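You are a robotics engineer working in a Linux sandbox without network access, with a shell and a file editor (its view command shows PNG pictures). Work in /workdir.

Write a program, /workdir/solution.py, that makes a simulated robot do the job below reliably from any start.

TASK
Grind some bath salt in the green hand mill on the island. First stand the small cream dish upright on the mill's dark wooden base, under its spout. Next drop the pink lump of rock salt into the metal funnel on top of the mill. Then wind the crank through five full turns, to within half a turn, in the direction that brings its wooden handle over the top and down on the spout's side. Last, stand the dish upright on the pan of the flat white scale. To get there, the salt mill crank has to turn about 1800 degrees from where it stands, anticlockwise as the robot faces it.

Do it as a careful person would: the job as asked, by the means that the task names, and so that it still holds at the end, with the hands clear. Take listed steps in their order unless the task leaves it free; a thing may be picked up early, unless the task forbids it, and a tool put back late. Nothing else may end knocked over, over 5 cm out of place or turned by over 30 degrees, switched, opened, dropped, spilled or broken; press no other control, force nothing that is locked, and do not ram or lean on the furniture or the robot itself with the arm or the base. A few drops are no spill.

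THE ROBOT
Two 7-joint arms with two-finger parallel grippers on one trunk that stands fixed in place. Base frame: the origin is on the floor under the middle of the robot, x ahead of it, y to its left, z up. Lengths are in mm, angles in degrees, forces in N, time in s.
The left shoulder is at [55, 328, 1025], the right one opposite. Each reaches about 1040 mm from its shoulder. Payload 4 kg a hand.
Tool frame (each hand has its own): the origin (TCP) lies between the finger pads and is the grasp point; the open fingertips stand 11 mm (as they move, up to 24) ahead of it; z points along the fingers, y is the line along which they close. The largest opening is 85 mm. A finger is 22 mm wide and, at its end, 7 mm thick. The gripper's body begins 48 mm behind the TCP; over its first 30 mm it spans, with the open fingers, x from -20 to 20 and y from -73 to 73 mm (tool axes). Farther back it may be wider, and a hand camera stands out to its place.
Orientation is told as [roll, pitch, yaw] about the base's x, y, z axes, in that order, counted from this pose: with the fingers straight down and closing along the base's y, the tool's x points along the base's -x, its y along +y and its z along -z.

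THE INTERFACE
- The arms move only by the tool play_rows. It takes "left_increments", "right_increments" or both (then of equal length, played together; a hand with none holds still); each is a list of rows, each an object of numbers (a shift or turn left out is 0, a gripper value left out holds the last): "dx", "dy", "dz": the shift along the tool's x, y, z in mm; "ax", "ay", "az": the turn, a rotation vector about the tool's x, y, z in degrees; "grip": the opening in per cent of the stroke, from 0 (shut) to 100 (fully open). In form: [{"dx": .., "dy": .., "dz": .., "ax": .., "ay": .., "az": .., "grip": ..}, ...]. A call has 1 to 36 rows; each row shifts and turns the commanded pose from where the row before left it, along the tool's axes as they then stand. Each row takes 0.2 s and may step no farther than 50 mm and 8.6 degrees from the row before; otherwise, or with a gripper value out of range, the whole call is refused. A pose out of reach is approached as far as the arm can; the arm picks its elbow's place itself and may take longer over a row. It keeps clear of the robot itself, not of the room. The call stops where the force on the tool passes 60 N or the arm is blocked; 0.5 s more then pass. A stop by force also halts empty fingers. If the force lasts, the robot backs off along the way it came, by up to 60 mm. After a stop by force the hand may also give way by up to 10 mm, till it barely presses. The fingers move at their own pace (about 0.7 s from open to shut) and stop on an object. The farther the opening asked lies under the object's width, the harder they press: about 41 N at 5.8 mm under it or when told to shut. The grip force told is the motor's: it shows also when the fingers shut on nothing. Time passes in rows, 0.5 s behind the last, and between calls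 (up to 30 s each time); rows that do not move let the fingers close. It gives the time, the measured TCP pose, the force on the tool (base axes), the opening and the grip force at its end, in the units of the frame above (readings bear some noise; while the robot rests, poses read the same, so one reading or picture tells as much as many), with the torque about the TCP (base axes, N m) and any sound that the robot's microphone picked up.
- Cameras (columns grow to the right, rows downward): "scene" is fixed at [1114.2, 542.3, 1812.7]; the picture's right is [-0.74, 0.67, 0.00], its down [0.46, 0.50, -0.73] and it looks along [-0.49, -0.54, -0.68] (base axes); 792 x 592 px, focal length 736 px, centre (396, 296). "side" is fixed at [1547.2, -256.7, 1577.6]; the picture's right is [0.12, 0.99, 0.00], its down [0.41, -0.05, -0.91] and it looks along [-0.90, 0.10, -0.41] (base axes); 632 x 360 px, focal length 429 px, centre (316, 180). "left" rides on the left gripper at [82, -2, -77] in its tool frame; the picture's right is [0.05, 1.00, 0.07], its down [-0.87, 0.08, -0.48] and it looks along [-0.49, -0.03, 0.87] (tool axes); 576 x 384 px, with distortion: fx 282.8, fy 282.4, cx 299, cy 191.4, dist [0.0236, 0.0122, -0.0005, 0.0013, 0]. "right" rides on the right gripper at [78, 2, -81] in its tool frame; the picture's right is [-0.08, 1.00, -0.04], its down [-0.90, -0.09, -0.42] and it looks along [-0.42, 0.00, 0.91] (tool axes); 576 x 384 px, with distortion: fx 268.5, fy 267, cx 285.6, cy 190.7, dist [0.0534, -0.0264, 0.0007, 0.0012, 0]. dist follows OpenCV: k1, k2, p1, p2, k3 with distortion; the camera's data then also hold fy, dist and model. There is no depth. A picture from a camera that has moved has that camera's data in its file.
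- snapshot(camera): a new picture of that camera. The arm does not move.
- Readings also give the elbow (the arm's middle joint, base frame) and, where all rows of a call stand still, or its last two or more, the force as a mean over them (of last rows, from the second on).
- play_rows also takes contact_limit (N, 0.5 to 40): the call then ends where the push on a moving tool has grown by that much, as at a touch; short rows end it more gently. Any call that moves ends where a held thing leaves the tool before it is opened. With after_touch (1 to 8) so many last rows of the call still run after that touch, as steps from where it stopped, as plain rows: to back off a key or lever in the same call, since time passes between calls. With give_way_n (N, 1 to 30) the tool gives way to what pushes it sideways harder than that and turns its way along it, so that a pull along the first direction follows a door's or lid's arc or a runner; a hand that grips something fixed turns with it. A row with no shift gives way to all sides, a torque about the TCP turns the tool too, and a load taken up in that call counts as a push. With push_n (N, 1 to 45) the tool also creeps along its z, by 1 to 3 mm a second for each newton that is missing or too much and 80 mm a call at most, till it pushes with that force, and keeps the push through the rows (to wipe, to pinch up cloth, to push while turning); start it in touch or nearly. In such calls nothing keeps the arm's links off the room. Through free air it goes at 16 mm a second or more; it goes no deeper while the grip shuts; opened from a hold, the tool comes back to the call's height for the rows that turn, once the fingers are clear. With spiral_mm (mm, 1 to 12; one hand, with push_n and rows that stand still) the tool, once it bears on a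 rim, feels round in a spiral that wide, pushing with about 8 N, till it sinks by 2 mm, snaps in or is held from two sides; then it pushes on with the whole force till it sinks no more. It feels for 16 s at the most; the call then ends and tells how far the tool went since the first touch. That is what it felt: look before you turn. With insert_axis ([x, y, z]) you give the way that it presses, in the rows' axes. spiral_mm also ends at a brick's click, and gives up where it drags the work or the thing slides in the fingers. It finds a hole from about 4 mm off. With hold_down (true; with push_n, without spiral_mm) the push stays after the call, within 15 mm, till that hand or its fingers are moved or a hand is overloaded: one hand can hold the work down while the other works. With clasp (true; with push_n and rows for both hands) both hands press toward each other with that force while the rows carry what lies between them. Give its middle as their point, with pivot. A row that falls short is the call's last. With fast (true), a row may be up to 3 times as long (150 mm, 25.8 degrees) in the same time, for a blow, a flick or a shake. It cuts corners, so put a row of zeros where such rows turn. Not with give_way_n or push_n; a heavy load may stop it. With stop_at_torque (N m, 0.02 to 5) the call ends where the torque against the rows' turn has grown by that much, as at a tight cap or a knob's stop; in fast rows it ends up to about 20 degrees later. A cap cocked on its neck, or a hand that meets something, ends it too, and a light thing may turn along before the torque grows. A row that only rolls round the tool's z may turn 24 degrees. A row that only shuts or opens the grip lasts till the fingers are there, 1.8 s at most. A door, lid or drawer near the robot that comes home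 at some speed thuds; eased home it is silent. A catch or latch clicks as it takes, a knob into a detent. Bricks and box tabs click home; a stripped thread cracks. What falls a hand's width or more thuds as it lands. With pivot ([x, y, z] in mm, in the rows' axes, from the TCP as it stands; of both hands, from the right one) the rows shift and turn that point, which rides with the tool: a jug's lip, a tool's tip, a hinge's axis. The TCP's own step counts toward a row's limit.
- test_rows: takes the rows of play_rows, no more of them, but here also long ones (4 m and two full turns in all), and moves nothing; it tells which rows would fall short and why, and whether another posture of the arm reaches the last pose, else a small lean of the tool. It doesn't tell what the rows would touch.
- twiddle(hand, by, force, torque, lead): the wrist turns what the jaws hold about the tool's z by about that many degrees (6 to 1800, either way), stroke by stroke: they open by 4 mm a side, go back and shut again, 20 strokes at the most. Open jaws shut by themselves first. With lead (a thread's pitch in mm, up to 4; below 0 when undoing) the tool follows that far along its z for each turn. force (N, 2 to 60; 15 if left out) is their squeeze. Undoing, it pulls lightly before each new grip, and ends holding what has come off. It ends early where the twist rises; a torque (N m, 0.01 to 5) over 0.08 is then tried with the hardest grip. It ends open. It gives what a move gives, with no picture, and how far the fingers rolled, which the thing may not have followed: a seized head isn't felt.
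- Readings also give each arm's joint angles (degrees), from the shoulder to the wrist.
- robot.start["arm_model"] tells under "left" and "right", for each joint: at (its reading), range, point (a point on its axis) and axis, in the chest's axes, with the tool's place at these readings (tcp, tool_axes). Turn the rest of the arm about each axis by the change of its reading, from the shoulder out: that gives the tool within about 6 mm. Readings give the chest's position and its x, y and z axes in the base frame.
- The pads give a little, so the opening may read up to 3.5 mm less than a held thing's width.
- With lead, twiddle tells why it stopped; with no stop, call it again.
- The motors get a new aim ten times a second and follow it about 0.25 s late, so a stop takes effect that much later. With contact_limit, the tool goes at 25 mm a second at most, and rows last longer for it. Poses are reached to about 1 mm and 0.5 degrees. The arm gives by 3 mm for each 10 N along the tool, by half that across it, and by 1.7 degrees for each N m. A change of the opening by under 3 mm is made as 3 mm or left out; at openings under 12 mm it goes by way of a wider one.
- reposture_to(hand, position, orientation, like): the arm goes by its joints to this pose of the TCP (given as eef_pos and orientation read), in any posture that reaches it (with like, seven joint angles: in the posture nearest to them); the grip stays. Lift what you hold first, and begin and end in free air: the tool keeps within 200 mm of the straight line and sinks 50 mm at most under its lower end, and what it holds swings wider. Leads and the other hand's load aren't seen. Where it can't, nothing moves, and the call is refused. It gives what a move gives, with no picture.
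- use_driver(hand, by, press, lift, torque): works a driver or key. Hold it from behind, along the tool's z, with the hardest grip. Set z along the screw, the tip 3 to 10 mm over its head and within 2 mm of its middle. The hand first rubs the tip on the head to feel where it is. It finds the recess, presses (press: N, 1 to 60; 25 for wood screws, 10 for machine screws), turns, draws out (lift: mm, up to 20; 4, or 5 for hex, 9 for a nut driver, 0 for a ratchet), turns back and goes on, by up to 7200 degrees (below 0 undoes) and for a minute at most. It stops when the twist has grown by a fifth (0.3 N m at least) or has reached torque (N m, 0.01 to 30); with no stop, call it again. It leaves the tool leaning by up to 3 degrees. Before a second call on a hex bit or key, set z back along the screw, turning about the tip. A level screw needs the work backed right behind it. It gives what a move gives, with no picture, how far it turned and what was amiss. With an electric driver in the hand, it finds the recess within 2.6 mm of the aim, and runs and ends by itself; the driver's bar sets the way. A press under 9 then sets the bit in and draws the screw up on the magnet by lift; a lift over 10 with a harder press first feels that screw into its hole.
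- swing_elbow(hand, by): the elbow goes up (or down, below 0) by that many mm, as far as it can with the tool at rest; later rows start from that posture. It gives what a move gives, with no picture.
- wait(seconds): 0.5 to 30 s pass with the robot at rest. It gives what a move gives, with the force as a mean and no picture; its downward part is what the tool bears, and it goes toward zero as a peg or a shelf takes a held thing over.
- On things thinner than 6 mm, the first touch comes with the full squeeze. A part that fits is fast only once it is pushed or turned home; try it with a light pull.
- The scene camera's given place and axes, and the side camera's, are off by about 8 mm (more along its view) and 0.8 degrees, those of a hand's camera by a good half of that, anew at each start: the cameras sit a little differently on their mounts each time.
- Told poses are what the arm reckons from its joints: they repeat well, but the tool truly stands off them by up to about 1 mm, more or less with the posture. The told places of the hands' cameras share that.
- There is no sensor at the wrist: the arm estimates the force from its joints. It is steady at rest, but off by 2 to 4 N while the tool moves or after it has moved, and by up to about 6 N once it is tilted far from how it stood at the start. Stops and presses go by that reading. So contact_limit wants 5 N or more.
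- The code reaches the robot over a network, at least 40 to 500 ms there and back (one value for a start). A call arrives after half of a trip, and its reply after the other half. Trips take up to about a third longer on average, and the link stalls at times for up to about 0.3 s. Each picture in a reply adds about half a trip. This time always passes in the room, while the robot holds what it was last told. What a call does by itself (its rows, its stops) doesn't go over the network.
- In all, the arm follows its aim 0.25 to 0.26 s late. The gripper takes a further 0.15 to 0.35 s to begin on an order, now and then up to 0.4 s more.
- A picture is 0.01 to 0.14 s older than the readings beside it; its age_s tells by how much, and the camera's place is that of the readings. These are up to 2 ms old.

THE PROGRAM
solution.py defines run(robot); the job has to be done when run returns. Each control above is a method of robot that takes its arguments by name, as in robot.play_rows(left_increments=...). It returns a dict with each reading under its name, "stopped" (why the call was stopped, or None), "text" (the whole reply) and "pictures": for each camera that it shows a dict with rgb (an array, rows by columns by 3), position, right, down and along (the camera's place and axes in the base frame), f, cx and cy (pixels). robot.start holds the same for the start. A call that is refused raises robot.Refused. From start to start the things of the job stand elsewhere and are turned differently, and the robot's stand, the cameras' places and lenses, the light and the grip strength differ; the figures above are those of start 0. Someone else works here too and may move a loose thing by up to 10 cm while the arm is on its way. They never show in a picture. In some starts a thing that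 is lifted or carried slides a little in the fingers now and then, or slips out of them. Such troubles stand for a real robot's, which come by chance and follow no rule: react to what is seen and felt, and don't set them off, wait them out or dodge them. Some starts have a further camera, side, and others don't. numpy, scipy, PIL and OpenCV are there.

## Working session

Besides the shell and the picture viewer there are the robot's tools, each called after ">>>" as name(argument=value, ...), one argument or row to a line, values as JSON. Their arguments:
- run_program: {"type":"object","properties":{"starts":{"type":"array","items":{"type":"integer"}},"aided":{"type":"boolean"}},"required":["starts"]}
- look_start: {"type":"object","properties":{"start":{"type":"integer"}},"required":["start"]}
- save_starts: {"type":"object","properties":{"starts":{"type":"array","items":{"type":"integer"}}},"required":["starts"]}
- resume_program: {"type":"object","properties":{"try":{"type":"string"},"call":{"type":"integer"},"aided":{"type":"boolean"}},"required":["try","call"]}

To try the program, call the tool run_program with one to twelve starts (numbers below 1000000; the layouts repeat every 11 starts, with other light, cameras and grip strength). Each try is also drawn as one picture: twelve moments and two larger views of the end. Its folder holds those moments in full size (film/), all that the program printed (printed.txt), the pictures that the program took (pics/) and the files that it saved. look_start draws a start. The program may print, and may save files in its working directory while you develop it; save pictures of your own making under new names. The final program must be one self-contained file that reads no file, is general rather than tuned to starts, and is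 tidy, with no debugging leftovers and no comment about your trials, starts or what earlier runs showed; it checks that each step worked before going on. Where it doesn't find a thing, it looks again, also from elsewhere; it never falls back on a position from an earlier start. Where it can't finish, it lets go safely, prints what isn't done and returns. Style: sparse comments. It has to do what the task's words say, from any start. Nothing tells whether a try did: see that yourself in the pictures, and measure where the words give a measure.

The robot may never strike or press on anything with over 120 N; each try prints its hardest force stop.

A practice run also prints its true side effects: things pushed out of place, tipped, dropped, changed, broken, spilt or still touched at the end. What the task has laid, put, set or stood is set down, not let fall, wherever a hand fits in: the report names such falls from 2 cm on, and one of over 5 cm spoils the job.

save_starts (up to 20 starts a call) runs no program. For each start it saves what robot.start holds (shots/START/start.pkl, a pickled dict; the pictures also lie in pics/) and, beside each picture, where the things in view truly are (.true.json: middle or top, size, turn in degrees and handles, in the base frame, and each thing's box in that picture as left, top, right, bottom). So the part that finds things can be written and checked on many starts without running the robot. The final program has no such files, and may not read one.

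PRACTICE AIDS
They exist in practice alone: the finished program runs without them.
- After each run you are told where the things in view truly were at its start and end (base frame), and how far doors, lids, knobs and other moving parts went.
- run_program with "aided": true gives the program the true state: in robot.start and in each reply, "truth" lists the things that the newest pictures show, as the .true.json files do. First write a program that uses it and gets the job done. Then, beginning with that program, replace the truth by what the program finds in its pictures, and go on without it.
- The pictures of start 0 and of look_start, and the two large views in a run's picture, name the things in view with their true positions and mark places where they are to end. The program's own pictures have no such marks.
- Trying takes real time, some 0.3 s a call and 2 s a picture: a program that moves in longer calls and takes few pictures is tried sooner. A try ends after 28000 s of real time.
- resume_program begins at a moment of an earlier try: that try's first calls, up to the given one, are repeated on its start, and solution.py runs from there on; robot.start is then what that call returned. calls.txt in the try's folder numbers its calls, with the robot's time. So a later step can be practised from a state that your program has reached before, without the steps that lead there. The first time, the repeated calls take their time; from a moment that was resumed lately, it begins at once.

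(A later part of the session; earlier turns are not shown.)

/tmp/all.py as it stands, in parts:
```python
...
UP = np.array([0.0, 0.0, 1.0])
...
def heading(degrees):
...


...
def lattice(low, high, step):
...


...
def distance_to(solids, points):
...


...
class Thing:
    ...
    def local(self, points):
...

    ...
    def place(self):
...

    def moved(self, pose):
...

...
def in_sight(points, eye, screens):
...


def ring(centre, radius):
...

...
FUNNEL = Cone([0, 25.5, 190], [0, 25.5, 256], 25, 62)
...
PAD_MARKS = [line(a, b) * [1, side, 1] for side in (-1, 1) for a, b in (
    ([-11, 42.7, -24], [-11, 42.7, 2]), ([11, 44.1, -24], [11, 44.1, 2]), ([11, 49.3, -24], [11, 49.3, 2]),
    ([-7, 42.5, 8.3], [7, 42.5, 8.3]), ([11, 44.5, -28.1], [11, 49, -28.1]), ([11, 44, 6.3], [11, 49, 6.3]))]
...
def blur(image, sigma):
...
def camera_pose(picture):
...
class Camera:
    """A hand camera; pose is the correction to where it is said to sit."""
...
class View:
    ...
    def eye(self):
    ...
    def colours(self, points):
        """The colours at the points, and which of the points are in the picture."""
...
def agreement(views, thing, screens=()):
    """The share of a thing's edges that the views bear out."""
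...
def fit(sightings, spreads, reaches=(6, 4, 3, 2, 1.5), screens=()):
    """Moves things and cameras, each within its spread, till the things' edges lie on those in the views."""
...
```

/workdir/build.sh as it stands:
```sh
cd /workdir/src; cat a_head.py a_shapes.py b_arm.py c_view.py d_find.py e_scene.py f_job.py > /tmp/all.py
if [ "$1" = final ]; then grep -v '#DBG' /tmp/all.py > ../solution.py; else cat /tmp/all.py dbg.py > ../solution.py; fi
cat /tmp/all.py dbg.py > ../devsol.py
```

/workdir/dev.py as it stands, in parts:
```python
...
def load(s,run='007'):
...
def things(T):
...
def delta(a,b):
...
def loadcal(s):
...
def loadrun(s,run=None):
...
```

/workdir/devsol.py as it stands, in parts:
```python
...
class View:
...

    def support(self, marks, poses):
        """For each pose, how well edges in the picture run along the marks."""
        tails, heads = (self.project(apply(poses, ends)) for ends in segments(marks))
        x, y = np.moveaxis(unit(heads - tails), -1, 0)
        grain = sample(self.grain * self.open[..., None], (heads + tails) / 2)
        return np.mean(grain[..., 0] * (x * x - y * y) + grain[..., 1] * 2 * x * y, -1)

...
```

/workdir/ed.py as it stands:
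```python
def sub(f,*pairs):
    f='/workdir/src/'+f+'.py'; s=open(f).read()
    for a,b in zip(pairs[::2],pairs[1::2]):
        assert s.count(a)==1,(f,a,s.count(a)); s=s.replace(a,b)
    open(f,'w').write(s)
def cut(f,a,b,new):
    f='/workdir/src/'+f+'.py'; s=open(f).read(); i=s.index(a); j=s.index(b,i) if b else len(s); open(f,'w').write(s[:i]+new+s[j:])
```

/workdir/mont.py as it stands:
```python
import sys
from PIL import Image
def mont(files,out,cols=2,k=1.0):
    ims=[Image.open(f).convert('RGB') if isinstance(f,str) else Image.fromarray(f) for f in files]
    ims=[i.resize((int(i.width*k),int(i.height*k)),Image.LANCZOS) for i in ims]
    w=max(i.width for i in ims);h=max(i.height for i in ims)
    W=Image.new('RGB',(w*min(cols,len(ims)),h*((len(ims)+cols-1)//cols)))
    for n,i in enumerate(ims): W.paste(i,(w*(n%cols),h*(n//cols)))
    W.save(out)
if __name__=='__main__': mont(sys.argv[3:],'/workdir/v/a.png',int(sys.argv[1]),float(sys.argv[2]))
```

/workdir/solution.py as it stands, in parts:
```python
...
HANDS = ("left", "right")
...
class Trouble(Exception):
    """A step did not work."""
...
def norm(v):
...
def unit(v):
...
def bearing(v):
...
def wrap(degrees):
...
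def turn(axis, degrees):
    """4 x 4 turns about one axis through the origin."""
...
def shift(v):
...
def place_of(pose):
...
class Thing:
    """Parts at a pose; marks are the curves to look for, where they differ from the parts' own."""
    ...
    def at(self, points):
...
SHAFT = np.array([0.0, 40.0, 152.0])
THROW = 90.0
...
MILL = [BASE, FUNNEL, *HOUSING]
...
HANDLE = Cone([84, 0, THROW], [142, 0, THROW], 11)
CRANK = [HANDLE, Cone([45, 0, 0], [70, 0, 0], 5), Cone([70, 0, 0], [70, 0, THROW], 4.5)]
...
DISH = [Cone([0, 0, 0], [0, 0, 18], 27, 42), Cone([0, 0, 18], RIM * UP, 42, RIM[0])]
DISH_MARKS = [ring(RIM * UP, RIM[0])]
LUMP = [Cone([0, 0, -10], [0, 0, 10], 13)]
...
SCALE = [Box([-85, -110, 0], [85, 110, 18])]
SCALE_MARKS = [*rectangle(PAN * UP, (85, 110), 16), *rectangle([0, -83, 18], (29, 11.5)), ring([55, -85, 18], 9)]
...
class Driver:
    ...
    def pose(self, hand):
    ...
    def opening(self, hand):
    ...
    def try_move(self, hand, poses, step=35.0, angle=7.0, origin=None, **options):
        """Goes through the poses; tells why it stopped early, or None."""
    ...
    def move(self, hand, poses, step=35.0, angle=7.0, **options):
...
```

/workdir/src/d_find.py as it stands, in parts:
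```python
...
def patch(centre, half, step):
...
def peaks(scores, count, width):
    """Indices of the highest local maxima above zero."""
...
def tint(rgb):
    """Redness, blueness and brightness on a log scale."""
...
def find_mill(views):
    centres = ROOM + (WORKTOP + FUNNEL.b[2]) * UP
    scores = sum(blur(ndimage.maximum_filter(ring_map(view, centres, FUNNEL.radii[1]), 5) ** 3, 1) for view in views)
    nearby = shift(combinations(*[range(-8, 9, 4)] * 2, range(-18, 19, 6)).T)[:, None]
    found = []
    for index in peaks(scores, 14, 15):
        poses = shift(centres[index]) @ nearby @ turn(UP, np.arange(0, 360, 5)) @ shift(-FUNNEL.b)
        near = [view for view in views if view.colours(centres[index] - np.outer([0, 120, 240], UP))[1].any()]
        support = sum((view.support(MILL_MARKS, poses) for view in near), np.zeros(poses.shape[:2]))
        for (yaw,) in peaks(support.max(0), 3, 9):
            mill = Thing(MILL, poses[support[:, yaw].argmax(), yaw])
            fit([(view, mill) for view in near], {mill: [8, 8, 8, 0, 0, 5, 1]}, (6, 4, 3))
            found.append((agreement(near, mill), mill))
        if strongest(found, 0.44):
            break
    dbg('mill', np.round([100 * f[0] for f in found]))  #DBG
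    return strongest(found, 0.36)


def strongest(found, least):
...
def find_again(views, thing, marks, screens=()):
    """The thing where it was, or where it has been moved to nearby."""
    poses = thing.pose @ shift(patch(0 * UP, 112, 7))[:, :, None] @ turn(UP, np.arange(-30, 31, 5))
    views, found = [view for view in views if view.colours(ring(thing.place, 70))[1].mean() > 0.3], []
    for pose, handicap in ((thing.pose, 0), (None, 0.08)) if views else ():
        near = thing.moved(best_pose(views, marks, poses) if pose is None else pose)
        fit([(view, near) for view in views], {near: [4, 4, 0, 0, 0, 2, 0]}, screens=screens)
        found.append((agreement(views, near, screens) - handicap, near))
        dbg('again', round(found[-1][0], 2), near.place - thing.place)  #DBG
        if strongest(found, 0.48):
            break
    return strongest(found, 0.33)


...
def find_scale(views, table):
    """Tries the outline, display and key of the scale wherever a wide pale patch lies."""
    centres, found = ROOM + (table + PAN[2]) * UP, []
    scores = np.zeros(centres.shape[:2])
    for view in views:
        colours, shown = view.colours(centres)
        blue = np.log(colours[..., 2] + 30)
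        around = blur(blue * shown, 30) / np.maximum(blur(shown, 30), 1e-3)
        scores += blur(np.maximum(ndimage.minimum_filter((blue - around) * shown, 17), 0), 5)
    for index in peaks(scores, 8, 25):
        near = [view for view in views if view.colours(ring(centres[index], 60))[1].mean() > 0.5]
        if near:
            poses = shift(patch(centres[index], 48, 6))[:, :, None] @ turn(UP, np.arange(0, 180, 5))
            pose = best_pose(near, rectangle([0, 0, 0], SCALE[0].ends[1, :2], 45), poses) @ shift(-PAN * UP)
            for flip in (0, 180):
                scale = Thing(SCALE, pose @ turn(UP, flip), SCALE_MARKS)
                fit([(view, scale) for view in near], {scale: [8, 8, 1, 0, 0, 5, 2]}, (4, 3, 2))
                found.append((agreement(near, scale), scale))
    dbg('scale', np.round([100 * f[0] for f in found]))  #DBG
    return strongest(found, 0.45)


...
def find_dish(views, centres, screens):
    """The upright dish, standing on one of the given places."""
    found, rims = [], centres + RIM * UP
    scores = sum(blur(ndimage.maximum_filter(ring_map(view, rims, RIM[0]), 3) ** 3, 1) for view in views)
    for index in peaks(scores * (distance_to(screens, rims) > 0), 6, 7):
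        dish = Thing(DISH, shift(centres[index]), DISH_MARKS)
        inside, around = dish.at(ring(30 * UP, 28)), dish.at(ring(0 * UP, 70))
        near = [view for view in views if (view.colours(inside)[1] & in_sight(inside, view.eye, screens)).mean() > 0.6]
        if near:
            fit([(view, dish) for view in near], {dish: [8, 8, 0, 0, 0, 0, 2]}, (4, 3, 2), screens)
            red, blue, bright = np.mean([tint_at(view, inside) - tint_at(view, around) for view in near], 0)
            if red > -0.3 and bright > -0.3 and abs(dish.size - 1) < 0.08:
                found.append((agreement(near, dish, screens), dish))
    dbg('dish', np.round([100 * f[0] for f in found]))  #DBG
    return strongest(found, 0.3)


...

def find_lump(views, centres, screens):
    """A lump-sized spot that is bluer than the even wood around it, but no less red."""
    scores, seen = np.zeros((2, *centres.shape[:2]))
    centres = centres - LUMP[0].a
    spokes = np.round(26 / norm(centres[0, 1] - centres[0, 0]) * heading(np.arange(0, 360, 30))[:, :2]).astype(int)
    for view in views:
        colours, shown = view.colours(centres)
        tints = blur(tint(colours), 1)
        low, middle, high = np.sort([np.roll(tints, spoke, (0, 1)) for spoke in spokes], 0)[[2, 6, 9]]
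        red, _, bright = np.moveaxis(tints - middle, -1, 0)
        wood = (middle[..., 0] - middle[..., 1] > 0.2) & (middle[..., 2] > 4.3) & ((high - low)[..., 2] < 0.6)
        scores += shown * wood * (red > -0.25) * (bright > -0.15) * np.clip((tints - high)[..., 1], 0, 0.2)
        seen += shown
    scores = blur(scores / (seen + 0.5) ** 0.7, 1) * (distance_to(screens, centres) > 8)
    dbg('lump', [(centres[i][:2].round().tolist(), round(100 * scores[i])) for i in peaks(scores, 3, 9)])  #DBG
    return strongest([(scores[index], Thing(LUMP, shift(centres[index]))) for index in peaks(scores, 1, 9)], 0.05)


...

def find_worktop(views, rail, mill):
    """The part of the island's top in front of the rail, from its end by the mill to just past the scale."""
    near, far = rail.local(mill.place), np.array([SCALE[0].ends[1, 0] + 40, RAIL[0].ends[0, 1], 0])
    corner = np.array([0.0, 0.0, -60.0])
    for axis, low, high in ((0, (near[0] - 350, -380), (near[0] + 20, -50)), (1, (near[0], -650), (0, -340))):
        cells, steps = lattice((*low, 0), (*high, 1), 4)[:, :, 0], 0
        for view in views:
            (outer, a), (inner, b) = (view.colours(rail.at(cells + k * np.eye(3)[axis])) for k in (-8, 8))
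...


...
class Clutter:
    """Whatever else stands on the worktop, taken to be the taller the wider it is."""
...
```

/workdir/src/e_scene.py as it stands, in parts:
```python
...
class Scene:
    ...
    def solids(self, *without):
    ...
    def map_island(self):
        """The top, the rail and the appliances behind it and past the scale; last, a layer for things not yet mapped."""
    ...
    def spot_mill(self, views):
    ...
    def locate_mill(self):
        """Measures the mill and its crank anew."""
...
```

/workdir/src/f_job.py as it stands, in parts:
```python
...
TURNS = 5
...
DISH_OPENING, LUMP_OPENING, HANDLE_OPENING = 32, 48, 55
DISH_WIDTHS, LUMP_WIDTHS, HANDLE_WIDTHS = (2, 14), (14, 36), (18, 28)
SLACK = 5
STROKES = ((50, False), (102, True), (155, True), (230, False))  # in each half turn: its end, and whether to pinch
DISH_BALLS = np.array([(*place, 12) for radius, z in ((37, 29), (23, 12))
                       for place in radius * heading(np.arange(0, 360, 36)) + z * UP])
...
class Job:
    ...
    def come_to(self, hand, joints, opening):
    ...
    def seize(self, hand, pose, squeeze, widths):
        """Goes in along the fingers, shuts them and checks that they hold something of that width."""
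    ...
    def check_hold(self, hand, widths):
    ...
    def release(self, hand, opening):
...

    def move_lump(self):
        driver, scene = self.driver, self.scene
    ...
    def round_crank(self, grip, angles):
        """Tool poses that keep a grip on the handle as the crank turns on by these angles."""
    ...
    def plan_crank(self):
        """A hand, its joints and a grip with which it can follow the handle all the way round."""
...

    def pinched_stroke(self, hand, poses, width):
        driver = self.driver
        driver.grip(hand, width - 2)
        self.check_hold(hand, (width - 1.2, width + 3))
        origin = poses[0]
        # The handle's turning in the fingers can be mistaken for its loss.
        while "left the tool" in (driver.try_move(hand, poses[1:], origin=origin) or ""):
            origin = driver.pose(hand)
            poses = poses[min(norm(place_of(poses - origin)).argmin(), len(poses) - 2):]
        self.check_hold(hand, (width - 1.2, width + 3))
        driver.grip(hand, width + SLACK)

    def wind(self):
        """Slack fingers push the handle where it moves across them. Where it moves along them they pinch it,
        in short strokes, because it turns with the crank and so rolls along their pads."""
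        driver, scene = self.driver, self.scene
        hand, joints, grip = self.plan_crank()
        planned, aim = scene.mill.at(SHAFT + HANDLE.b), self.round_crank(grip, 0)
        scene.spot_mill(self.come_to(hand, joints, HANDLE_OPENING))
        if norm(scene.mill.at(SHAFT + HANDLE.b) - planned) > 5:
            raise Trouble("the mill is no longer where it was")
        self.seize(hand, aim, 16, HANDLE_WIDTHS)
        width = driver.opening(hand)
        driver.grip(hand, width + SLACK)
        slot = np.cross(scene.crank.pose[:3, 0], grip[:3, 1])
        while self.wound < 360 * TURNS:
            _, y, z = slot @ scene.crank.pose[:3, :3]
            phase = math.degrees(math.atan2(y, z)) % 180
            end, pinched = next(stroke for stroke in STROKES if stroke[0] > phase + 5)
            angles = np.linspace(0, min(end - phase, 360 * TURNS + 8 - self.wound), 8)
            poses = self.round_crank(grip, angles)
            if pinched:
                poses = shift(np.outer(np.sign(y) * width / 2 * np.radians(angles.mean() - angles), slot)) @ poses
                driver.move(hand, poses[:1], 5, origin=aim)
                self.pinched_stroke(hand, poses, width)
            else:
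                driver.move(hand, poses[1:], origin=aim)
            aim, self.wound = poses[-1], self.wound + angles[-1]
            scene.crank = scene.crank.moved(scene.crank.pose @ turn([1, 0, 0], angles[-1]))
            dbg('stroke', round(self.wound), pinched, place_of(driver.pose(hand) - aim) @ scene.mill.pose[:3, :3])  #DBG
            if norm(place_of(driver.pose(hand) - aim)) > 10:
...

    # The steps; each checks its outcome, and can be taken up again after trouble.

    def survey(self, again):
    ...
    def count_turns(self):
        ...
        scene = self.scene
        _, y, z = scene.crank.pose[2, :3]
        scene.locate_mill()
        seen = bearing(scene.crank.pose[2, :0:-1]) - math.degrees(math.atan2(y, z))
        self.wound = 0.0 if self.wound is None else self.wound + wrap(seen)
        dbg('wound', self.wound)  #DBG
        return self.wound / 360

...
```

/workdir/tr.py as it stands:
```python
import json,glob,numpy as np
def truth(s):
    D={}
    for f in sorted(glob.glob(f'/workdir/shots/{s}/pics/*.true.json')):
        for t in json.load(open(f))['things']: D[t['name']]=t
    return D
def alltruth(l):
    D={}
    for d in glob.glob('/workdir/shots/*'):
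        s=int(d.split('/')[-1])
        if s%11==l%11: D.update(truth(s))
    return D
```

```bash
cd /workdir && python3 - <<'E'
from ed import *
cut('f_job','    def pinched_stroke(','    # The steps','''    def pinched_stroke(self, hand, poses, width):
        """Pinches the handle and leads it through the poses, giving way along the crank; returns the last aim."""
        driver, hub = self.driver, self.scene.crank.pose
        spokes = unit((place_of(poses - poses[0]) + THROW * hub[:3, 2]))
        driver.grip(hand, width - 2.5)
        aim = poses[0]
        for i in range(0, len(poses) - 1, 2):
            self.check_hold(hand, (width - 1.5, width + 3))
            poses = shift(place_of(driver.pose(hand) - poses[i]) @ spokes[i] * spokes[i]) @ poses
            dbg('   give', place_of(driver.pose(hand) - aim) @ np.array([hub[:3, 0], np.cross(spokes[i], hub[:3, 0]), spokes[i]]).T)  #DBG
            stopped = driver.try_move(hand, poses[i + 1:i + 3], origin=aim)
            aim = driver.pose(hand) if stopped else poses[i + 2]
            # The handle's turning in the fingers can be mistaken for its loss.
            if stopped and "left the tool" not in stopped or norm(place_of(driver.pose(hand) - aim)) > 15:
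                raise Trouble("the crank does not follow the hand")
        self.check_hold(hand, (width - 1.5, width + 3))
        return aim

    def wind(self):
        """Slack fingers push the handle where it moves across them. Where it moves along them they pinch it,
        in short strokes, because it turns with the crank and so rolls along their pads."""
        driver, scene, crank = self.driver, self.scene, self.scene.crank
        hand, joints, grip = self.plan_crank()
        planned = scene.mill.at(SHAFT + HANDLE.b)
        scene.spot_mill(self.come_to(hand, joints, HANDLE_OPENING))
        if norm(scene.mill.at(SHAFT + HANDLE.b) - planned) > 12:
            raise Trouble("the mill is no longer where it was")
        aim, across = self.round_crank(grip, 0), grip[:3, 1]
        along = np.cross(crank.pose[:3, 0], across)
        self.seize(hand, aim, 17, HANDLE_WIDTHS)
        width = driver.opening(hand)
        while self.wound < 360 * TURNS:
            _, y, z = along @ crank.pose[:3, :3]
            phase = math.degrees(math.atan2(y, z)) % 180
            end = next(end for end in (PINCH_FROM, REGRIP, PINCH_TO, PINCH_FROM + 180) if end > phase + 5)
            angles = np.linspace(0, min(end - phase, 360 * TURNS + 5 - self.wound), 7)
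            poses = self.round_crank(grip, angles)
            if driver.opening(hand) < width + 3:
                driver.grip(hand, width + 4)
            if PINCH_FROM < end <= PINCH_TO:
                poses = shift(np.outer(np.sign(y) * width / 2 * np.radians(angles.mean() - angles), along)) @ poses
                driver.move(hand, poses[:1], 5, origin=aim)
                aim = self.pinched_stroke(hand, poses, width)
            else:
                driver.move(hand, poses, origin=aim)
                aim = poses[-1]
            felt = place_of(driver.pose(hand) - poses[-1]) @ across if end == REGRIP else 0
            crank.pose = shift(0.6 * felt * across) @ crank.pose @ turn([1, 0, 0], angles[-1])
            self.wound += angles[-1]
            dbg('   stroke', round(self.wound), end, round(felt, 1))  #DBG
        self.release(hand, HANDLE_OPENING)

''')
sub('f_job','''SLACK = 5
STROKES = ((50, False), (102, True), (155, True), (230, False))  # in each half turn: its end, and whether to pinch
''','''PINCH_FROM, REGRIP, PINCH_TO = 55, 100, 145  # the crank's angle against the fingers, in each half turn
''',
'''        _, y, z = scene.crank.pose[2, :3]
        scene.locate_mill()
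        seen = bearing(scene.crank.pose[2, :0:-1]) - math.degrees(math.atan2(y, z))
        self.wound = 0.0 if self.wound is None else self.wound + wrap(seen)
''','''        reckoned = bearing(scene.crank.pose[2, 1:3])
        scene.locate_mill()
        self.wound = 0.0 if self.wound is None else self.wound + wrap(reckoned - bearing(scene.crank.pose[2, 1:3]))
''')
E
cat > src/resume.py <<'E'

def rebuild(robot, folder, index):
    """Job as it stood at picture `index` of an earlier try."""
    sh,cal=pickle.load(open(f'/workdir/runs/{folder}/shots.pkl','rb'))
    class R: start=pickle.load(open('/workdir/shots/0/start.pkl','rb'))
    job=Job(R); d=job.driver; d.robot=robot; d.state=robot.start; s=job.scene
    for h in HANDS:
        x=next(x for x in sh if x['cam']==h); s.cameras[h]=Camera(x['pic'],x['tool']); s.cameras[h].pose=cal[h]
    sp=dict(mill=(MILL,None),crank=(CRANK,None),dish=(DISH,DISH_MARKS),lump=(LUMP,None),scale=(SCALE,SCALE_MARKS))
    def put(i):
        for n in sp: setattr(s,n,Thing(sp[n][0],sh[i]['things'][n][0],sp[n][1],sh[i]['things'][n][1]) if n in sh[i]['things'] else None)
    n=sum('explore' in x['tag'] for x in sh); put(n)
    V=[View(s.cameras[x['cam']],x['pic']['rgb'],camera_pose(x['pic']),x['opening']) for x in sh[:max(n,index+1)]]
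    s.views=V[:n]; s.map_island(); s.fixed.pop(); s.clutter=Clutter(s.views,s.worktop,s.solids(*s.fixed)); s.views=V; put(index)
    return job
E
grep PIC runs/011_start34/printed.txt | grep -m1 wind
cat > src/x2.py <<'E'
def dbg_state(*a): pass
def dbg(*a): print(*a,end=';' if 'stroke' not in a[0] or a[2]!=145 else '\n')
def run(robot):
    job=rebuild(robot,'011_start34',24); job.wound=0.
    job.come_to=lambda *a:[]
    job.wind()
E
sh build.sh; cat src/resume.py src/x2.py >> solution.py; sed -i "s/'   give', /'', /; s/'   stroke', round(self.wound)/'stroke', round(self.wound)/" solution.py
```

```text
   PIC 24 left achieve/five_turns/wind/come_to
```

>>> resume_program(
  try="011_start34",
  call=108,
)

```text
start 34: the program ran to its end; ended at 437 s after 141 calls; force stops 0; side effects: none; picture: runs/013_start34/film.png
truly, at the start (base frame, mm): salt dish middle [522.0, 144.0, 923.0], turned -163.0 degrees; stand under the mill's chute top [697.0, 527.0, 918.0], turned -101.0 degrees; rock salt lump middle [528.0, 238.0, 912.0], turned 41.0 degrees; salt mill middle [739.0, 519.0, 1031.0], turned -101.0 degrees; salt mill crank middle [759.0, 414.0, 1130.0], turned to 0.0 degrees (shut 0.0, open 360.0); herb scale pan top [737.0, -226.0, 920.0], turned -84.0 degrees; open tea sachet middle [603.0, -450.0, 908.0]; herb scale tare button middle [639.0, -291.0, 921.0], slid to -0.0 (shut 0.0, open 2.0); open bath salt sachet middle [611.0, -530.0, 908.0]; granite pestle middle [560.0, -67.0, 920.0], turned 94.0 degrees; herb scale middle [719.0, -228.0, 911.0], turned -84.0 degrees; open foot soak sachet middle [619.0, -609.0, 908.0]; resin tear middle [733.0, 240.0, 915.0], turned 122.0 degrees; resin tear middle [736.0, 193.0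, 915.0], turned 117.0 degrees
truly, at the end (base frame, mm): salt dish middle [697.0, 527.0, 939.0], turned -133.0 degrees; stand under the mill's chute top [697.0, 527.0, 918.0], turned -102.0 degrees; rock salt lump middle [-31851.0, 38348.0, -99998.0], turned 30.0 degrees; salt mill middle [739.0, 519.0, 1031.0], turned -102.0 degrees; salt mill crank middle [754.0, 415.0, 1130.0], turned to 1803.6 degrees (shut 0.0, open 360.0); herb scale pan top [737.0, -226.0, 920.0], turned -84.0 degrees; resin tear middle [733.0, 240.0, 915.0], turned 122.0 degrees; resin tear middle [736.0, 193.0, 915.0], turned 117.0 degrees; lump tray middle [761.0, 193.0, 911.0], turned -88.0 degrees; resin tear middle [738.0, 145.0, 915.0], turned 148.0 degrees; hot plate plug middle [961.0, 188.0, 1028.0], turned 96.0 degrees; shea butter block middle [1008.0, 424.0, 917.0], turned 144.0 degrees; shea butter block middle [1002.0, 484.0, 917.0], turned 124.0 degrees; sachets drawer middle [606.0, 349.0, 742.0], slid to 0.0 (shut 0.0, open 274.0); hot plate cord middle [991.0, 158.0, 927.0]; granite mortar middle [697.0, -18.0, 938.0], turned 79.0 degrees
truly, parts that move: salt mill crank turns from 0 (shut) to 360 (open) degrees: 0 at the start, -0.7 to 1803.7 on the way, 1803.6 at the end; herb scale tare button slides from 0 (shut) to 2 (open) mm: -0 at the start, -0 to -0 on the way, -0 at the end; sealer arm turns from 0 (shut) to 20 (open) degrees: -0 at the start, -0 to -0 on the way, -0 at the end; sachets drawer slides from 0 (shut) to 274 (open) mm: 0 at the start, 0 to 0 on the way, 0 at the end; salt drawer slides from 0 (shut) to 274 (open) mm: 0 at the start, 0 to 0 on the way, 0 at the end; labels drawer slides from 0 (shut) to 274 (open) mm: -0 at the start, -0 to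 -0 on the way, -0 at the end
crank plan left [(7.0, 40.0, 75.0, 0.0, 12.0, 12.0)];crank plan right []; [ 0.1  0.2 -1.5]; [-0.2  2.  -0.1]; [-0.2  3.5 -0.4];stroke 40 145 0
stroke 130 235 0; [ 0.3  0.9 -2.4]; [0.3 1.4 1.5]; [0.2 1.9 1.7];stroke 175 100 -3.0; [-0.2  0.   1.6]; [-0.3  1.1  1.4]; [0. 1. 2.];stroke 220 145 0
stroke 310 235 0; [-0.1  2.5 -2.5]; [-0.3  2.3  0.3]; [-0.3  2.2  0.9];stroke 355 100 0.6; [-0.4  0.6  0.3]; [-0.4  2.2  1.1]; [-0.5  1.8  1. ];stroke 400 145 0
stroke 490 235 0; [-0.4  0.7 -1.6]; [-0.2  0.6  0.8]; [-0.3  0.4  1. ];stroke 535 100 -1.3; [-0.2 -0.2  0.4]; [-0.1  1.9  0.7]; [-0.2  2.   0.9];stroke 580 145 0
stroke 670 235 0; [ 0.5  1.7 -2.2]; [0.2 1.6 0.9]; [0.3 1.4 0.7];stroke 715 100 1.1; [-0.5  0.4  0.4]; [-0.4  1.1  0.5]; [-0.7  1.6  0.3];stroke 760 145 0
stroke 850 235 0; [-0.2  0.5 -2.2]; [0. 1. 1.]; [0.1 0.8 1.2];stroke 895 100 -1.5; [-0.1  0.2  0.6]; [0.2 1.9 0.5]; [0.1 2.  0.8];stroke 940 145 0
stroke 1030 235 0; [ 0.2  1.4 -2.1]; [0.3 2.2 0.3]; [-0.1  1.7  1.5];stroke 1075 100 1.2; [-0.2  0.7  0.4]; [-0.2  2.2  0.8]; [-0.3  2.   1. ];stroke 1120 145 0
stroke 1210 235 0; [ 0.2  0.3 -2.7]; [0.2 0.9 1.2]; [0.6 1.2 1.1];stroke 1255 100 -1.3; [-0.6  0.1  0.4]; [-0.4  0.4  1.2]; [-0.3  0.3  1.1];stroke 1300 145 0
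stroke 1390 235 0; [-0.4  0.8 -1.8]; [-0.5  0.1  1.1]; [-0.4  0.3  0.9];stroke 1435 100 0.9; [-0.2 -0.2  0.4]; [-0.4  0.9 -0.1]; [-0.5  0.7 -0.6];stroke 1480 145 0
stroke 1570 235 0; [ 0.6 -1.   1.9]; [ 0.6  0.6 -0.2]; [ 0.8  0.3 -0.5];stroke 1615 100 -0.1; [-0.4 -0.2 -0.2]; [-0.1  0.9 -0.8]; [ 0.2  1.2 -1. ];stroke 1660 145 0
stroke 1750 235 0; [-0.2  0.6 -2.2]; [-0.4  0.1  1.5]; [-0.4 -0.   0.4];stroke 1795 100 0.4; [ 0.2 -0.8  0.1]; [-0.1 -0.   0.2]; [ 0.1  0.5 -0.2];stroke 1805 145 0
```

```bash
cd /workdir && sed -i "s|d=sorted(glob.glob(f'/workdir/runs/{run or \"\*\"}_start{s}'))\[-1\]|d=os.path.dirname(sorted(glob.glob(f'/workdir/runs/{run or \"*\"}_start{s}/shots.pkl'))[-1])|" dev.py && cat > t11.py <<'E'
from dev import *
ims=[]
for s in sys.argv[1:]:
    V=loadrun(s); n=0
    for i,v in enumerate(V):
        if not (v.tag.endswith('lump_is_in/look') or v.tag.endswith('move_lump')) or (n:=n+1)>4: continue
        m=v.th['mill']
        P=m.at(patch(np.array([0,25.5,205]),40,0.6)); c,sh=v.colours(P)
        im=np.clip(c,0,255).astype(np.uint8).copy(); cv2.putText(im,f'{s}:{i}',(4,14),0,.5,(255,0,255),1); ims.append(im)
    for i,v in enumerate(V):
        if v.tag.endswith('explore/locate_lump/search/look') or v.tag.endswith('move_lump/come_to'):
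            c,sh=v.colours(patch(v.th['lump'].place,40,.6)); im=np.clip(c,0,255).astype(np.uint8).copy(); cv2.putText(im,f'{s}:{i}',(4,14),0,.5,(255,0,255),1); ims.append(im)
mont(ims,'v/a.png',10,1.0)
E
python3 t11.py 33 34 35 37
```

```text
(no output)
```

View /workdir/v/a.png

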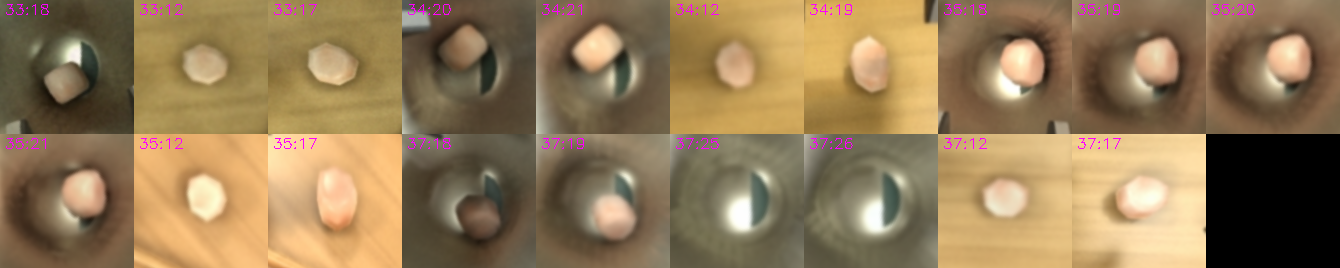

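```bash
cd /workdir && python3 - <<'E'
from ed import *
cut('d_find','def find_lump(','def find_worktop(','''def lump_map(view, centres):
    """How much bluer than the even surface around it a lump-sized spot is, if it is hardly less red or bright."""
    colours, shown = view.colours(centres)
    tints = blur(tint(colours), 1)
    spokes = np.round(24 / norm(centres[0, 1, :2] - centres[0, 0, :2]) * heading(np.arange(0, 360, 30))[:, :2])
    middle, high = np.sort([np.roll(tints, spoke, (0, 1)) for spoke in spokes.astype(int)], 0)[[6, 8]]
    red, _, bright = np.moveaxis(tints - middle, -1, 0)
    return shown * (red > -0.3) * (bright > -0.15) * np.clip((tints - high)[..., 1], 0, 0.2), shown


def trace_lump(view, centre):
    """The share of a lump's outline that shows around the spot, and the middle of that outline."""
    spokes, radii = heading(np.arange(0, 360, 15)), np.arange(4, 25, 0.5)
    for _ in range(4):
        colours, shown = view.colours(centre + spokes[:, None] * radii[:, None])
        tints = tint(colours)
        contrast = shown[:, 8:] * norm((tints[:, :-8] - tints[:, 8:]) * [1, 1, 0.3])
        edge = radii[4 + contrast.argmax(1)]
        radius = np.median(edge)
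        centre = centre + 1.5 * np.mean(spokes * np.clip(edge - radius, -5, 5)[:, None], 0)
    red, blue, bright = np.moveaxis(np.median(tints[:, :8], (0, 1)) - tints[:, -10], -1, 0)
    sides = (contrast.max(1) > 0.04) & (np.abs(edge - radius) < 5) & (blue > 0.05) & (red > -0.3) & (bright > -0.1)
    dbg('trace', round(sides.mean(), 2), radius, np.median(tints[:, :8], (0, 1)) * [100, 100, 1], 100 * np.median([red, blue, bright], 1))  #DBG
    return sides.mean() * (9 < radius < 17), centre


def find_lump(views, centres, screens):
    centres = centres - LUMP[0].a
    scores, seen = np.sum([lump_map(view, centres) for view in views], 0)
    scores = blur(scores / (seen + 0.5) ** 0.7, 1) * (distance_to(screens, centres) > 8)
    found = []
    for index in peaks(scores, 8, 9):
        near = [view for view in views if view.colours(ring(centres[index], 12))[1].mean() > 0.7]
        if near:
            share, centre = trace_lump(min(near, key=lambda view: norm(view.eye - centres[index])), centres[index])
            found.append((share + scores[index], Thing(LUMP, shift(centre))))
    dbg('lump', [(t.place[:2].round().tolist(), round(100 * s)) for s, t in sorted(found, key=lambda f: -f[0])[:2]])  #DBG
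    return strongest(found, 0.75)


def funnel_is_loaded(view, mill):
    """Whether something both redder and brighter than the metal lies in the funnel."""
    inside = tint(view.colours(mill.at(patch(FUNNEL.a + 18 * UP, 28, 1)))[0])
    metal = tint(view.colours(mill.at(ring(FUNNEL.b - 15 * UP, 52)))[0])
    red = inside[..., 0] - np.percentile(metal[:, 0], 25)
    bright = inside[..., 2] - np.percentile(inside[..., 2], 35)
    pink = ndimage.binary_opening((red > 0.08) & (bright > 0.3), iterations=4)
    dbg('funnel', pink.sum(), round(np.percentile(red[bright > 0.3], 70), 2) if (bright > 0.3).any() else 0)  #DBG
    return pink.sum() > 100


''')
E
cat > t12.py <<'E'
from dev import *
import dev
from tr import alltruth
L=[]; dev.dbg=lambda *a:L.append(a)
ot=dev.trace_lump; C=[]
def tl(v,c):
    r=ot(v,c); C.append((r,L[-1],norm(v.eye-c))); return r
dev.trace_lump=tl
TP=[];FP=[]
for s in sys.argv[1:]:
    if 22<=int(s)<=32:
        cams,V,T=loadcal(int(s)); m,_,di,sc=things(T); lp=np.array(T['rock salt lump']['centre'])
    else:
        V=loadrun(s); th=next(v.th for v in V if 'lump' in v.th); m,di,sc=th['mill'],th['dish'],th['scale']; lp=np.array(alltruth(int(s))['rock salt lump']['centre'])
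    G=sc.at(lattice((-836,-210,0),(125,210,1),3)[:,:,0]); G[...,2]=m.place[2]
    gone=False
    for i,v in enumerate(V):
        if hasattr(v,'th'): di=v.th.get('dish',di)
        gone|=v.tag.endswith('move_lump') or 'lump_is_in' in v.tag
        C.clear(); find_lump([v],G,[m,di]); hit=False
        for (sh,c),l,d in C:
            if norm(c-lp)<12 and not gone:
                if not hit: TP.append((sh,s,i,round(d),(c-lp)[:2],*l[2:])); hit=True
            elif sh>.5: FP.append((sh,s,i,round(d),sc.local(c)[:2].round(),*l[2:]))
        if not hit and not gone and v.colours(ring(lp,22))[1].all() and in_sight(lp[None],v.eye,[m,di])[0]: TP.append((0,s,i,round(norm(v.eye-lp)),'miss'))
print(len(TP),np.percentile([t[0] for t in TP],[5,10,25,50]),np.percentile([norm(t[4]) for t in TP if t[0]>.6],[50,90,100]))
for t in sorted(TP,key=lambda t:t[0])[:10]: print(round(t[0],2),*t[1:])
print('close'); 
for t in TP:
    if t[3]<200: print(round(t[0],2),*t[1:])
A=np.array([np.r_[t[6],t[7]] for t in TP if t[0]>.6]); print(np.percentile(A,[0,5,50,95,100],axis=0))
print(len(FP))
for t in sorted(FP,key=lambda t:-t[0])[:22]: print(round(t[0],2),*t[1:])
E
export OMP_NUM_THREADS=1 OPENBLAS_NUM_THREADS=1; python3 t12.py $(seq 22 35) 37
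```

```text
99 [0.8 0.9 1.  1. ] [ 2.4  7.5 11.3]
0 22 5 773 miss
0 33 8 784 miss
0.67 26 5 503 [ 4.1 -5.7] 11.5 [  2.2 -21.6   5.5] [-21.1  17.7  26.4]
0.71 32 3 857 [-1.6 -9.4] 9.75 [ 27.  -26.5   4.9] [ 4.4 25.7  6. ]
0.71 37 7 433 [-0.3 -0.3] 11.0 [ 12.  -12.5   5.2] [-1.  22.1 25.4]
0.83 28 5 771 [ 2.4 -3.5] 16.5 [ 11.8 -11.7   5.2] [ 0.9 19.3 18.5]
0.88 25 6 501 [ 0.7 -3.4] 13.5 [  8.1 -25.6   5.5] [-8.2 26.5 37.4]
0.88 29 3 843 [0.5 3.6] 14.25 [ 25.  -28.    5.2] [-4.2 28.6 33. ]
0.88 30 5 545 [ 3.6 -7.2] 11.5 [ 4.6 -8.4  5.5] [-9.7 21.5 10.6]
0.88 33 13 271 [ 1.5 -6.1] 14.0 [ 12.6 -20.    5.2] [-1.6 20.  15.8]
close
1.0 33 17 172 [-0.7 -2.1] 13.0 [ 13.9 -26.    5.2] [-1.4 27.4 28. ]
1.0 34 19 175 [-1.8 -0.5] 13.25 [ 20.9 -24.5   5.2] [ 0.  34.1  3.9]
0.96 35 17 183 [-3.6  1.4] 12.75 [ 21.  -22.8   5.3] [-4.4 17.6 12.7]
0.96 37 17 173 [-2.2  1.1] 10.75 [  2.4 -12.2   5.5] [-11.5  16.4  17.4]
[[  0.  -29.9   4.9 -27.2  10.7   3.9]
 [  2.4 -27.9   5.1 -21.7  15.7  10.9]
 [ 13.9 -20.6   5.3  -3.8  24.9  25. ]
 [ 27.1 -10.1   5.5   0.6  33.2  36.7]
 [ 31.1  -6.8   5.6   4.4  38.4  43.5]]
247
1.0 22 5 664 [-494.   27.] 12.0 [  4.  -10.3   5.4] [-9.2 22.7 76.9]
1.0 25 2 770 [-614.   73.] 10.25 [-0.5 -7.7  5.5] [-1.4 23.  61.2]
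1.0 27 0 778 [-740.  175.] 9.25 [ 1.5 -4.7  5.3] [-6.9 10.1 69.2]
1.0 28 5 662 [-533.    2.] 13.5 [-5.7  1.7  5.5] [-1.6 11.4 70.5]
1.0 32 1 612 [-612.   29.] 10.75 [  0.6 -12.6   5.3] [-15.9  30.   32.5]
1.0 33 6 638 [-659.  110.] 10.0 [-0.3 -9.4  5.5] [-2.  19.9 76.3]
1.0 35 2 782 [-619.  107.] 12.5 [  3.5 -10.3   5.5] [-3.5 25.8  3.7]
1.0 35 34 478 [-635.  -50.] 12.75 [ 2.  -9.9  5.5] [-24.6  35.7  34.7]
1.0 35 38 479 [-635.  -50.] 12.75 [  4.2 -12.2   5.4] [-22.5  33.4  36.9]
0.96 23 1 650 [-639.  212.] 10.75 [ 10.4 -19.7   5.2] [-16.5  27.1  25.1]
0.96 24 5 662 [-799.  116.] 14.5 [-1.  -2.6  5.5] [-5.2 14.4 68.4]
0.96 28 0 728 [-782.   -4.] 13.0 [-5.8  3.6  5.4] [-2.7 15.1 83.8]
0.96 33 5 736 [-802.  -12.] 14.5 [ 1.2 -7.2  5.4] [ 1.9 20.2 85.8]
0.96 33 7 703 [-735.  182.] 12.5 [ 0.4 -8.8  5.5] [-0.7 21.2 60.5]
0.96 35 2 741 [-745.   67.] 9.75 [ 0.4 -6.3  5.5] [-8.2 16.9 62.2]
0.96 35 19 472 [-643.  -66.] 13.25 [  3.8 -11.    5.4] [-23.1  34.6  37.8]
0.96 35 29 468 [-645.  -70.] 12.5 [  4.  -11.    5.4] [-22.3  34.5  39.6]
0.96 35 33 471 [-647.  -68.] 12.5 [  2.4 -10.    5.5] [-24.1  35.4  40.5]
0.96 35 37 473 [-647.  -68.] 12.25 [ 2.1 -9.3  5.5] [-24.8  35.2  38.9]
0.92 24 5 715 [-659.  189.] 13.5 [ 1.4 -6.3  5.3] [-14.1  29.1  32.4]
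0.92 25 0 950 [-557.  127.] 13.0 [ 0.  -3.8  5.5] [-9.2 25.5 59. ]
0.92 29 5 651 [-827.   93.] 13.5 [ 0.4 -6.3  5.5] [-9.5 23.3 64.1]
```

```bash
cd /workdir && python3 - <<'E'
from ed import *
sub('c_view','''    def support(self''','''    def shows(self, points, screens=()):
        """The share of the points that are in the picture and not behind the screens."""
        return np.mean(self.colours(points)[1] & in_sight(points, self.eye, screens))

    def support(self''')
sub('d_find','view.colours(ring(centres[index], 12))[1].mean() > 0.7','view.shows(ring(centres[index], 14), screens) > 0.8',
'view.colours(ring(thing.place, 70))[1].mean() > 0.3','view.shows(ring(thing.place, 70)) > 0.3',
'view.colours(ring(centres[index], 60))[1].mean() > 0.5','view.shows(ring(centres[index], 60)) > 0.5',
'(view.colours(inside)[1] & in_sight(inside, view.eye, screens)).mean() > 0.6','view.shows(inside, screens) > 0.6',
'view.colours(centres[index] - np.outer([0, 120, 240], UP))[1].any()','view.shows(centres[index] - np.outer([0, 120, 240], UP))')
E
sed -i 's/find_lump(\[v\],G,\[m,di\])/find_lump([v],G,[m,di,Thing(CRANK,m.pose@shift(SHAFT))])/; s/\[:10\]: print/[:4]: print/; s/^print(.close.); //; s/if t\[3\]<200/if 0/' t12.py; export OMP_NUM_THREADS=1 OPENBLAS_NUM_THREADS=1; python3 t12.py $(seq 22 35) 37
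```

```text
99 [0.8 0.9 1.  1. ] [ 2.4  7.5 11.3]
0 22 5 773 miss
0 33 8 784 miss
0.67 26 5 503 [ 4.1 -5.7] 11.5 [  2.2 -21.6   5.5] [-21.1  17.7  26.4]
0.71 32 3 857 [-1.6 -9.4] 9.75 [ 27.  -26.5   4.9] [ 4.4 25.7  6. ]
[[  0.  -29.9   4.9 -27.2  10.7   3.9]
 [  2.4 -27.9   5.1 -21.7  15.7  10.9]
 [ 13.9 -20.6   5.3  -3.8  24.9  25. ]
 [ 27.1 -10.1   5.5   0.6  33.2  36.7]
 [ 31.1  -6.8   5.6   4.4  38.4  43.5]]
146
1.0 35 2 782 [-619.  107.] 12.5 [  3.5 -10.3   5.5] [-3.5 25.8  3.7]
1.0 35 34 478 [-635.  -50.] 12.75 [ 2.  -9.9  5.5] [-24.6  35.7  34.7]
1.0 35 38 479 [-635.  -50.] 12.75 [  4.2 -12.2   5.4] [-22.5  33.4  36.9]
0.96 35 19 472 [-643.  -66.] 13.25 [  3.8 -11.    5.4] [-23.1  34.6  37.8]
0.96 35 29 468 [-645.  -70.] 12.5 [  4.  -11.    5.4] [-22.3  34.5  39.6]
0.96 35 33 471 [-647.  -68.] 12.5 [  2.4 -10.    5.5] [-24.1  35.4  40.5]
0.96 35 37 473 [-647.  -68.] 12.25 [ 2.1 -9.3  5.5] [-24.8  35.2  38.9]
0.92 24 5 715 [-659.  189.] 13.5 [ 1.4 -6.3  5.3] [-14.1  29.1  32.4]
0.92 32 5 645 [-693.  190.] 16.75 [  6.5 -17.7   5. ] [-9.9 23.6 69.6]
0.92 35 20 477 [-635.  -54.] 13.25 [  3.5 -11.4   5.4] [-23.6  34.2  36. ]
0.92 35 21 477 [-635.  -53.] 13.25 [  3.9 -11.3   5.4] [-23.4  34.3  38.1]
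0.92 35 22 478 [-636.  -54.] 13.75 [  2.7 -10.8   5.5] [-24.6  34.9  35.5]
0.92 35 30 476 [-635.  -54.] 13.0 [ 1.9 -9.7  5.5] [-25.2  36.   36. ]
0.92 37 1 648 [-603.  121.] 10.5 [  3.  -10.9   5.4] [-13.3  27.8   8.8]
0.88 35 25 478 [-635.  -54.] 13.5 [  3.8 -11.    5.4] [-23.3  34.7  37.1]
0.88 37 24 634 [-807.  168.] 11.5 [ 0.9 -8.   5.3] [-14.1  28.3  20.7]
0.88 37 26 519 [-590.  118.] 13.0 [ 1.  -7.7  5.3] [-15.5  32.7  36.6]
0.83 34 13 340 [-391.   51.] 16.75 [ 14.5 -32.5   5.4] [-8.7 21.9 35.3]
0.83 34 20 457 [-523.  133.] 14.5 [  4.  -15.3   5.1] [-14.   30.8  17.5]
0.83 37 9 642 [-814.  169.] 12.0 [ 1.  -8.1  5.3] [-14.2  26.   40.3]
0.79 33 24 742 [-387.    8.] 11.75 [  0.7 -12.2   5.1] [-2.9 16.9 58.8]
0.79 33 29 508 [-561.  -75.] 9.25 [  1.7 -20.4   5.3] [-14.8  33.1  22.8]
```

```bash
cd /workdir && python3 - <<'E'
from ed import *
sub('d_find','''    sides = (contrast.max(1) > 0.04) & (np.abs(edge - radius) < 5) & (blue > 0.05) & (red > -0.3) & (bright > -0.1)
''','''    crisp = (contrast.max(1) > np.hypot(red, blue) * min(0.5, 200 / norm(view.eye - centre))) & (np.abs(edge - radius) < 5)
    sides = crisp & (blue > 0.05) & (red > -0.3) & (bright > -0.1)
''','(distance_to(screens, centres) > 8)','(distance_to(screens, centres) > 6)','view.shows(ring(centres[index], 14), screens) > 0.8','view.shows(ring(centres[index], 18), screens) > 0.85')
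E
sed -i 's/\[:22\]: print/[:12]: print/; s/\[:4\]: print/[:7]: print/; s/; print(np.percentile(A.*//' t12.py; export OMP_NUM_THREADS=1 OPENBLAS_NUM_THREADS=1; python3 t12.py $(seq 22 35) 37
cat > t13.py <<'E'
from dev import *
import dev; dev.dbg=lambda *a:print(*a[1:],end='; ')
for s in sys.argv[1:]:
    V=loadrun(s); n=0; print('\n',s,end=': ')
    for i,v in enumerate(V):
        if v.tag.endswith('lump_is_in/look') or v.tag=='five_turns/look':
            if (n:=n+1)<6: print('E' if 'scale' in v.tag else 'L',end=''); funnel_is_loaded(v,v.th['mill'])
E
python3 t13.py 33 34 35 37
```

```text
95 [0.8 0.9 1.  1. ] [ 2.4  7.4 11.3]
0 22 5 773 miss
0 33 8 784 miss
0.67 26 5 503 [ 4.1 -5.7] 11.5 [  2.2 -21.6   5.5] [-21.1  17.7  26.4]
0.71 37 7 433 [-0.3 -0.3] 11.0 [ 12.  -12.5   5.2] [-1.  22.1 25.4]
0.79 25 6 501 [ 0.7 -3.4] 13.5 [  8.1 -25.6   5.5] [-8.2 26.5 37.4]
0.83 28 5 771 [ 2.4 -3.5] 16.5 [ 11.8 -11.7   5.2] [ 0.9 19.3 18.5]
0.88 30 5 545 [ 3.6 -7.2] 11.5 [ 4.6 -8.4  5.5] [-9.7 21.5 10.6]
117
0.92 24 5 715 [-659.  189.] 13.5 [ 1.4 -6.3  5.3] [-14.1  29.1  32.4]
0.83 34 13 340 [-391.   51.] 16.75 [ 14.5 -32.5   5.4] [-8.7 21.9 35.3]
0.79 31 5 699 [-307.    4.] 10.0 [ 14.2 -38.9   5.3] [-5.9  9.2  9.2]
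0.79 33 2 668 [-398.   -9.] 15.75 [ 15.1 -43.8   4.9] [-2.3 10.3 10.7]
0.79 33 24 742 [-387.    8.] 11.75 [  0.7 -12.2   5.1] [-2.9 16.9 58.8]
0.79 33 28 630 [-482. -105.] 9.75 [ -1.2 -15.4   5.2] [-13.4  27.7   5.8]
0.79 33 32 731 [-394.   44.] 15.25 [-1.1 -3.5  5.5] [ 0.2 13.6 54.2]
0.75 24 4 644 [-338.   57.] 15.75 [ 12.5 -29.9   5. ] [-9.3 27.1 21.7]
0.75 25 5 801 [-364.   83.] 11.5 [  3.3 -10.4   5.3] [-6.9 21.9 46.1]
0.75 26 4 723 [119.  58.] 14.75 [ 13.1 -46.5   5.4] [-11.3   5.6  12.3]
0.75 28 2 836 [-65. 105.] 14.0 [4.8 6.3 5.4] [-6.2 17.9 18. ]
0.75 31 6 487 [-416.    7.] 14.75 [ 18.8 -42.    5.2] [-2.7  9.3  9.4]

 33: L283 0.1; L201 0.1; L271 0.1; L0 -0.04; 
 34: L471 0.15; 
 35: L268 0.13; L268 0.12; L273 0.13; L172 0.12; L286 0.13; 
 37: L446 0.13; E0 -0.01; E0 -0.01; 
```

```bash
cd /workdir && python3 - <<'E'
from ed import *
sub('d_find','strongest(found, 0.75)','strongest(found, 0.9)','(red > 0.08) & (bright > 0.3)','(red > 0.05) & (bright > 0.3)')
s=open('src/d_find.py').read(); open('src/d_find.py','w').write(''.join(l for l in s.splitlines(1) if "dbg('trace'" not in l))
E
cat > t14.py <<'E'
from dev import *
from tr import alltruth
for s in sys.argv[1:]:
    V=loadrun(s); T=alltruth(int(s)); m,_,di,sc=things(T)
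    E=[v for v in V if 'explore' in v.tag]; th=V[len(E)].th
    cams={v.hand:v.camera for v in V}
    print(s,'run: mill',delta(m.pose,th['mill'].pose),round(th['mill'].size,3),'scale',delta(sc.pose,th['scale'].pose)[:3],[delta(np.eye(4),c.pose) for c in cams.values()])
    P0={h:c.pose for h,c in cams.items()}
    print('  agree',[(v.hand[0],round(agreement([v],th['mill']),2)) for v in E[6:10]])
    fit(list(itertools.product(E,(m,sc))),{c:[8,8,8,1,1,1,0] for c in cams.values()},(4,3,3,2,2,1.5),[m])
    print('  truth fit',[delta(np.eye(4),c.pose) for c in cams.values()],[(round(agreement([v],m),2)) for v in E[6:10]])
    for name,VV,rep in (('explore x2',E,2),('all',[v for v in V[:next((i for i,v in enumerate(V) if 'wind' in v.tag),22)]],2)):
        for h,c in cams.items(): c.pose=P0[h]
        pads=[(View(c,np.mean([v.rgb for v in V[:6] if v.camera is c],0),c.mount),Thing([],np.eye(4),PAD_MARKS)) for c in cams.values()]
        M,S=th['mill'].moved(th['mill'].pose),th['scale'].moved(th['scale'].pose)
        sp={c:[3,3,3,.4,.4,.4,0] for c in cams.values()}; sp.update({t:[5,5,5,0,0,2,1.5] for t in (M,S)})
        for _ in range(rep): fit(pads+list(itertools.product(VV,(M,S))),sp,(4,3,2,2,1.5),[M])
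        print('  ',name,delta(m.pose,M.pose),round(M.size,3),delta(sc.pose,S.pose)[:3],[delta(np.eye(4),c.pose) for c in cams.values()])
E
export OMP_NUM_THREADS=1 OPENBLAS_NUM_THREADS=1; python3 t14.py 33 34 35 37 | sed 's/array//g; s/  */ /g'
```

```text
Traceback (most recent call last):
  File "/workdir/t14.py", line 4, in <module>
    V=loadrun(s); T=alltruth(int(s)); m,_,di,sc=things(T)
                                                ~~~~~~^^^
  File "/workdir/dev.py", line 20, in things
    return m,Thing(CRANK,m.pose@shift(SHAFT)),Thing(DISH,tpose(T['salt dish']),DISH_MARKS),Thing(SCALE,tpose(T['herb scale']),SCALE_MARKS)
                                                                                                             ~^^^^^^^^^^^^^^
KeyError: 'herb scale'
```

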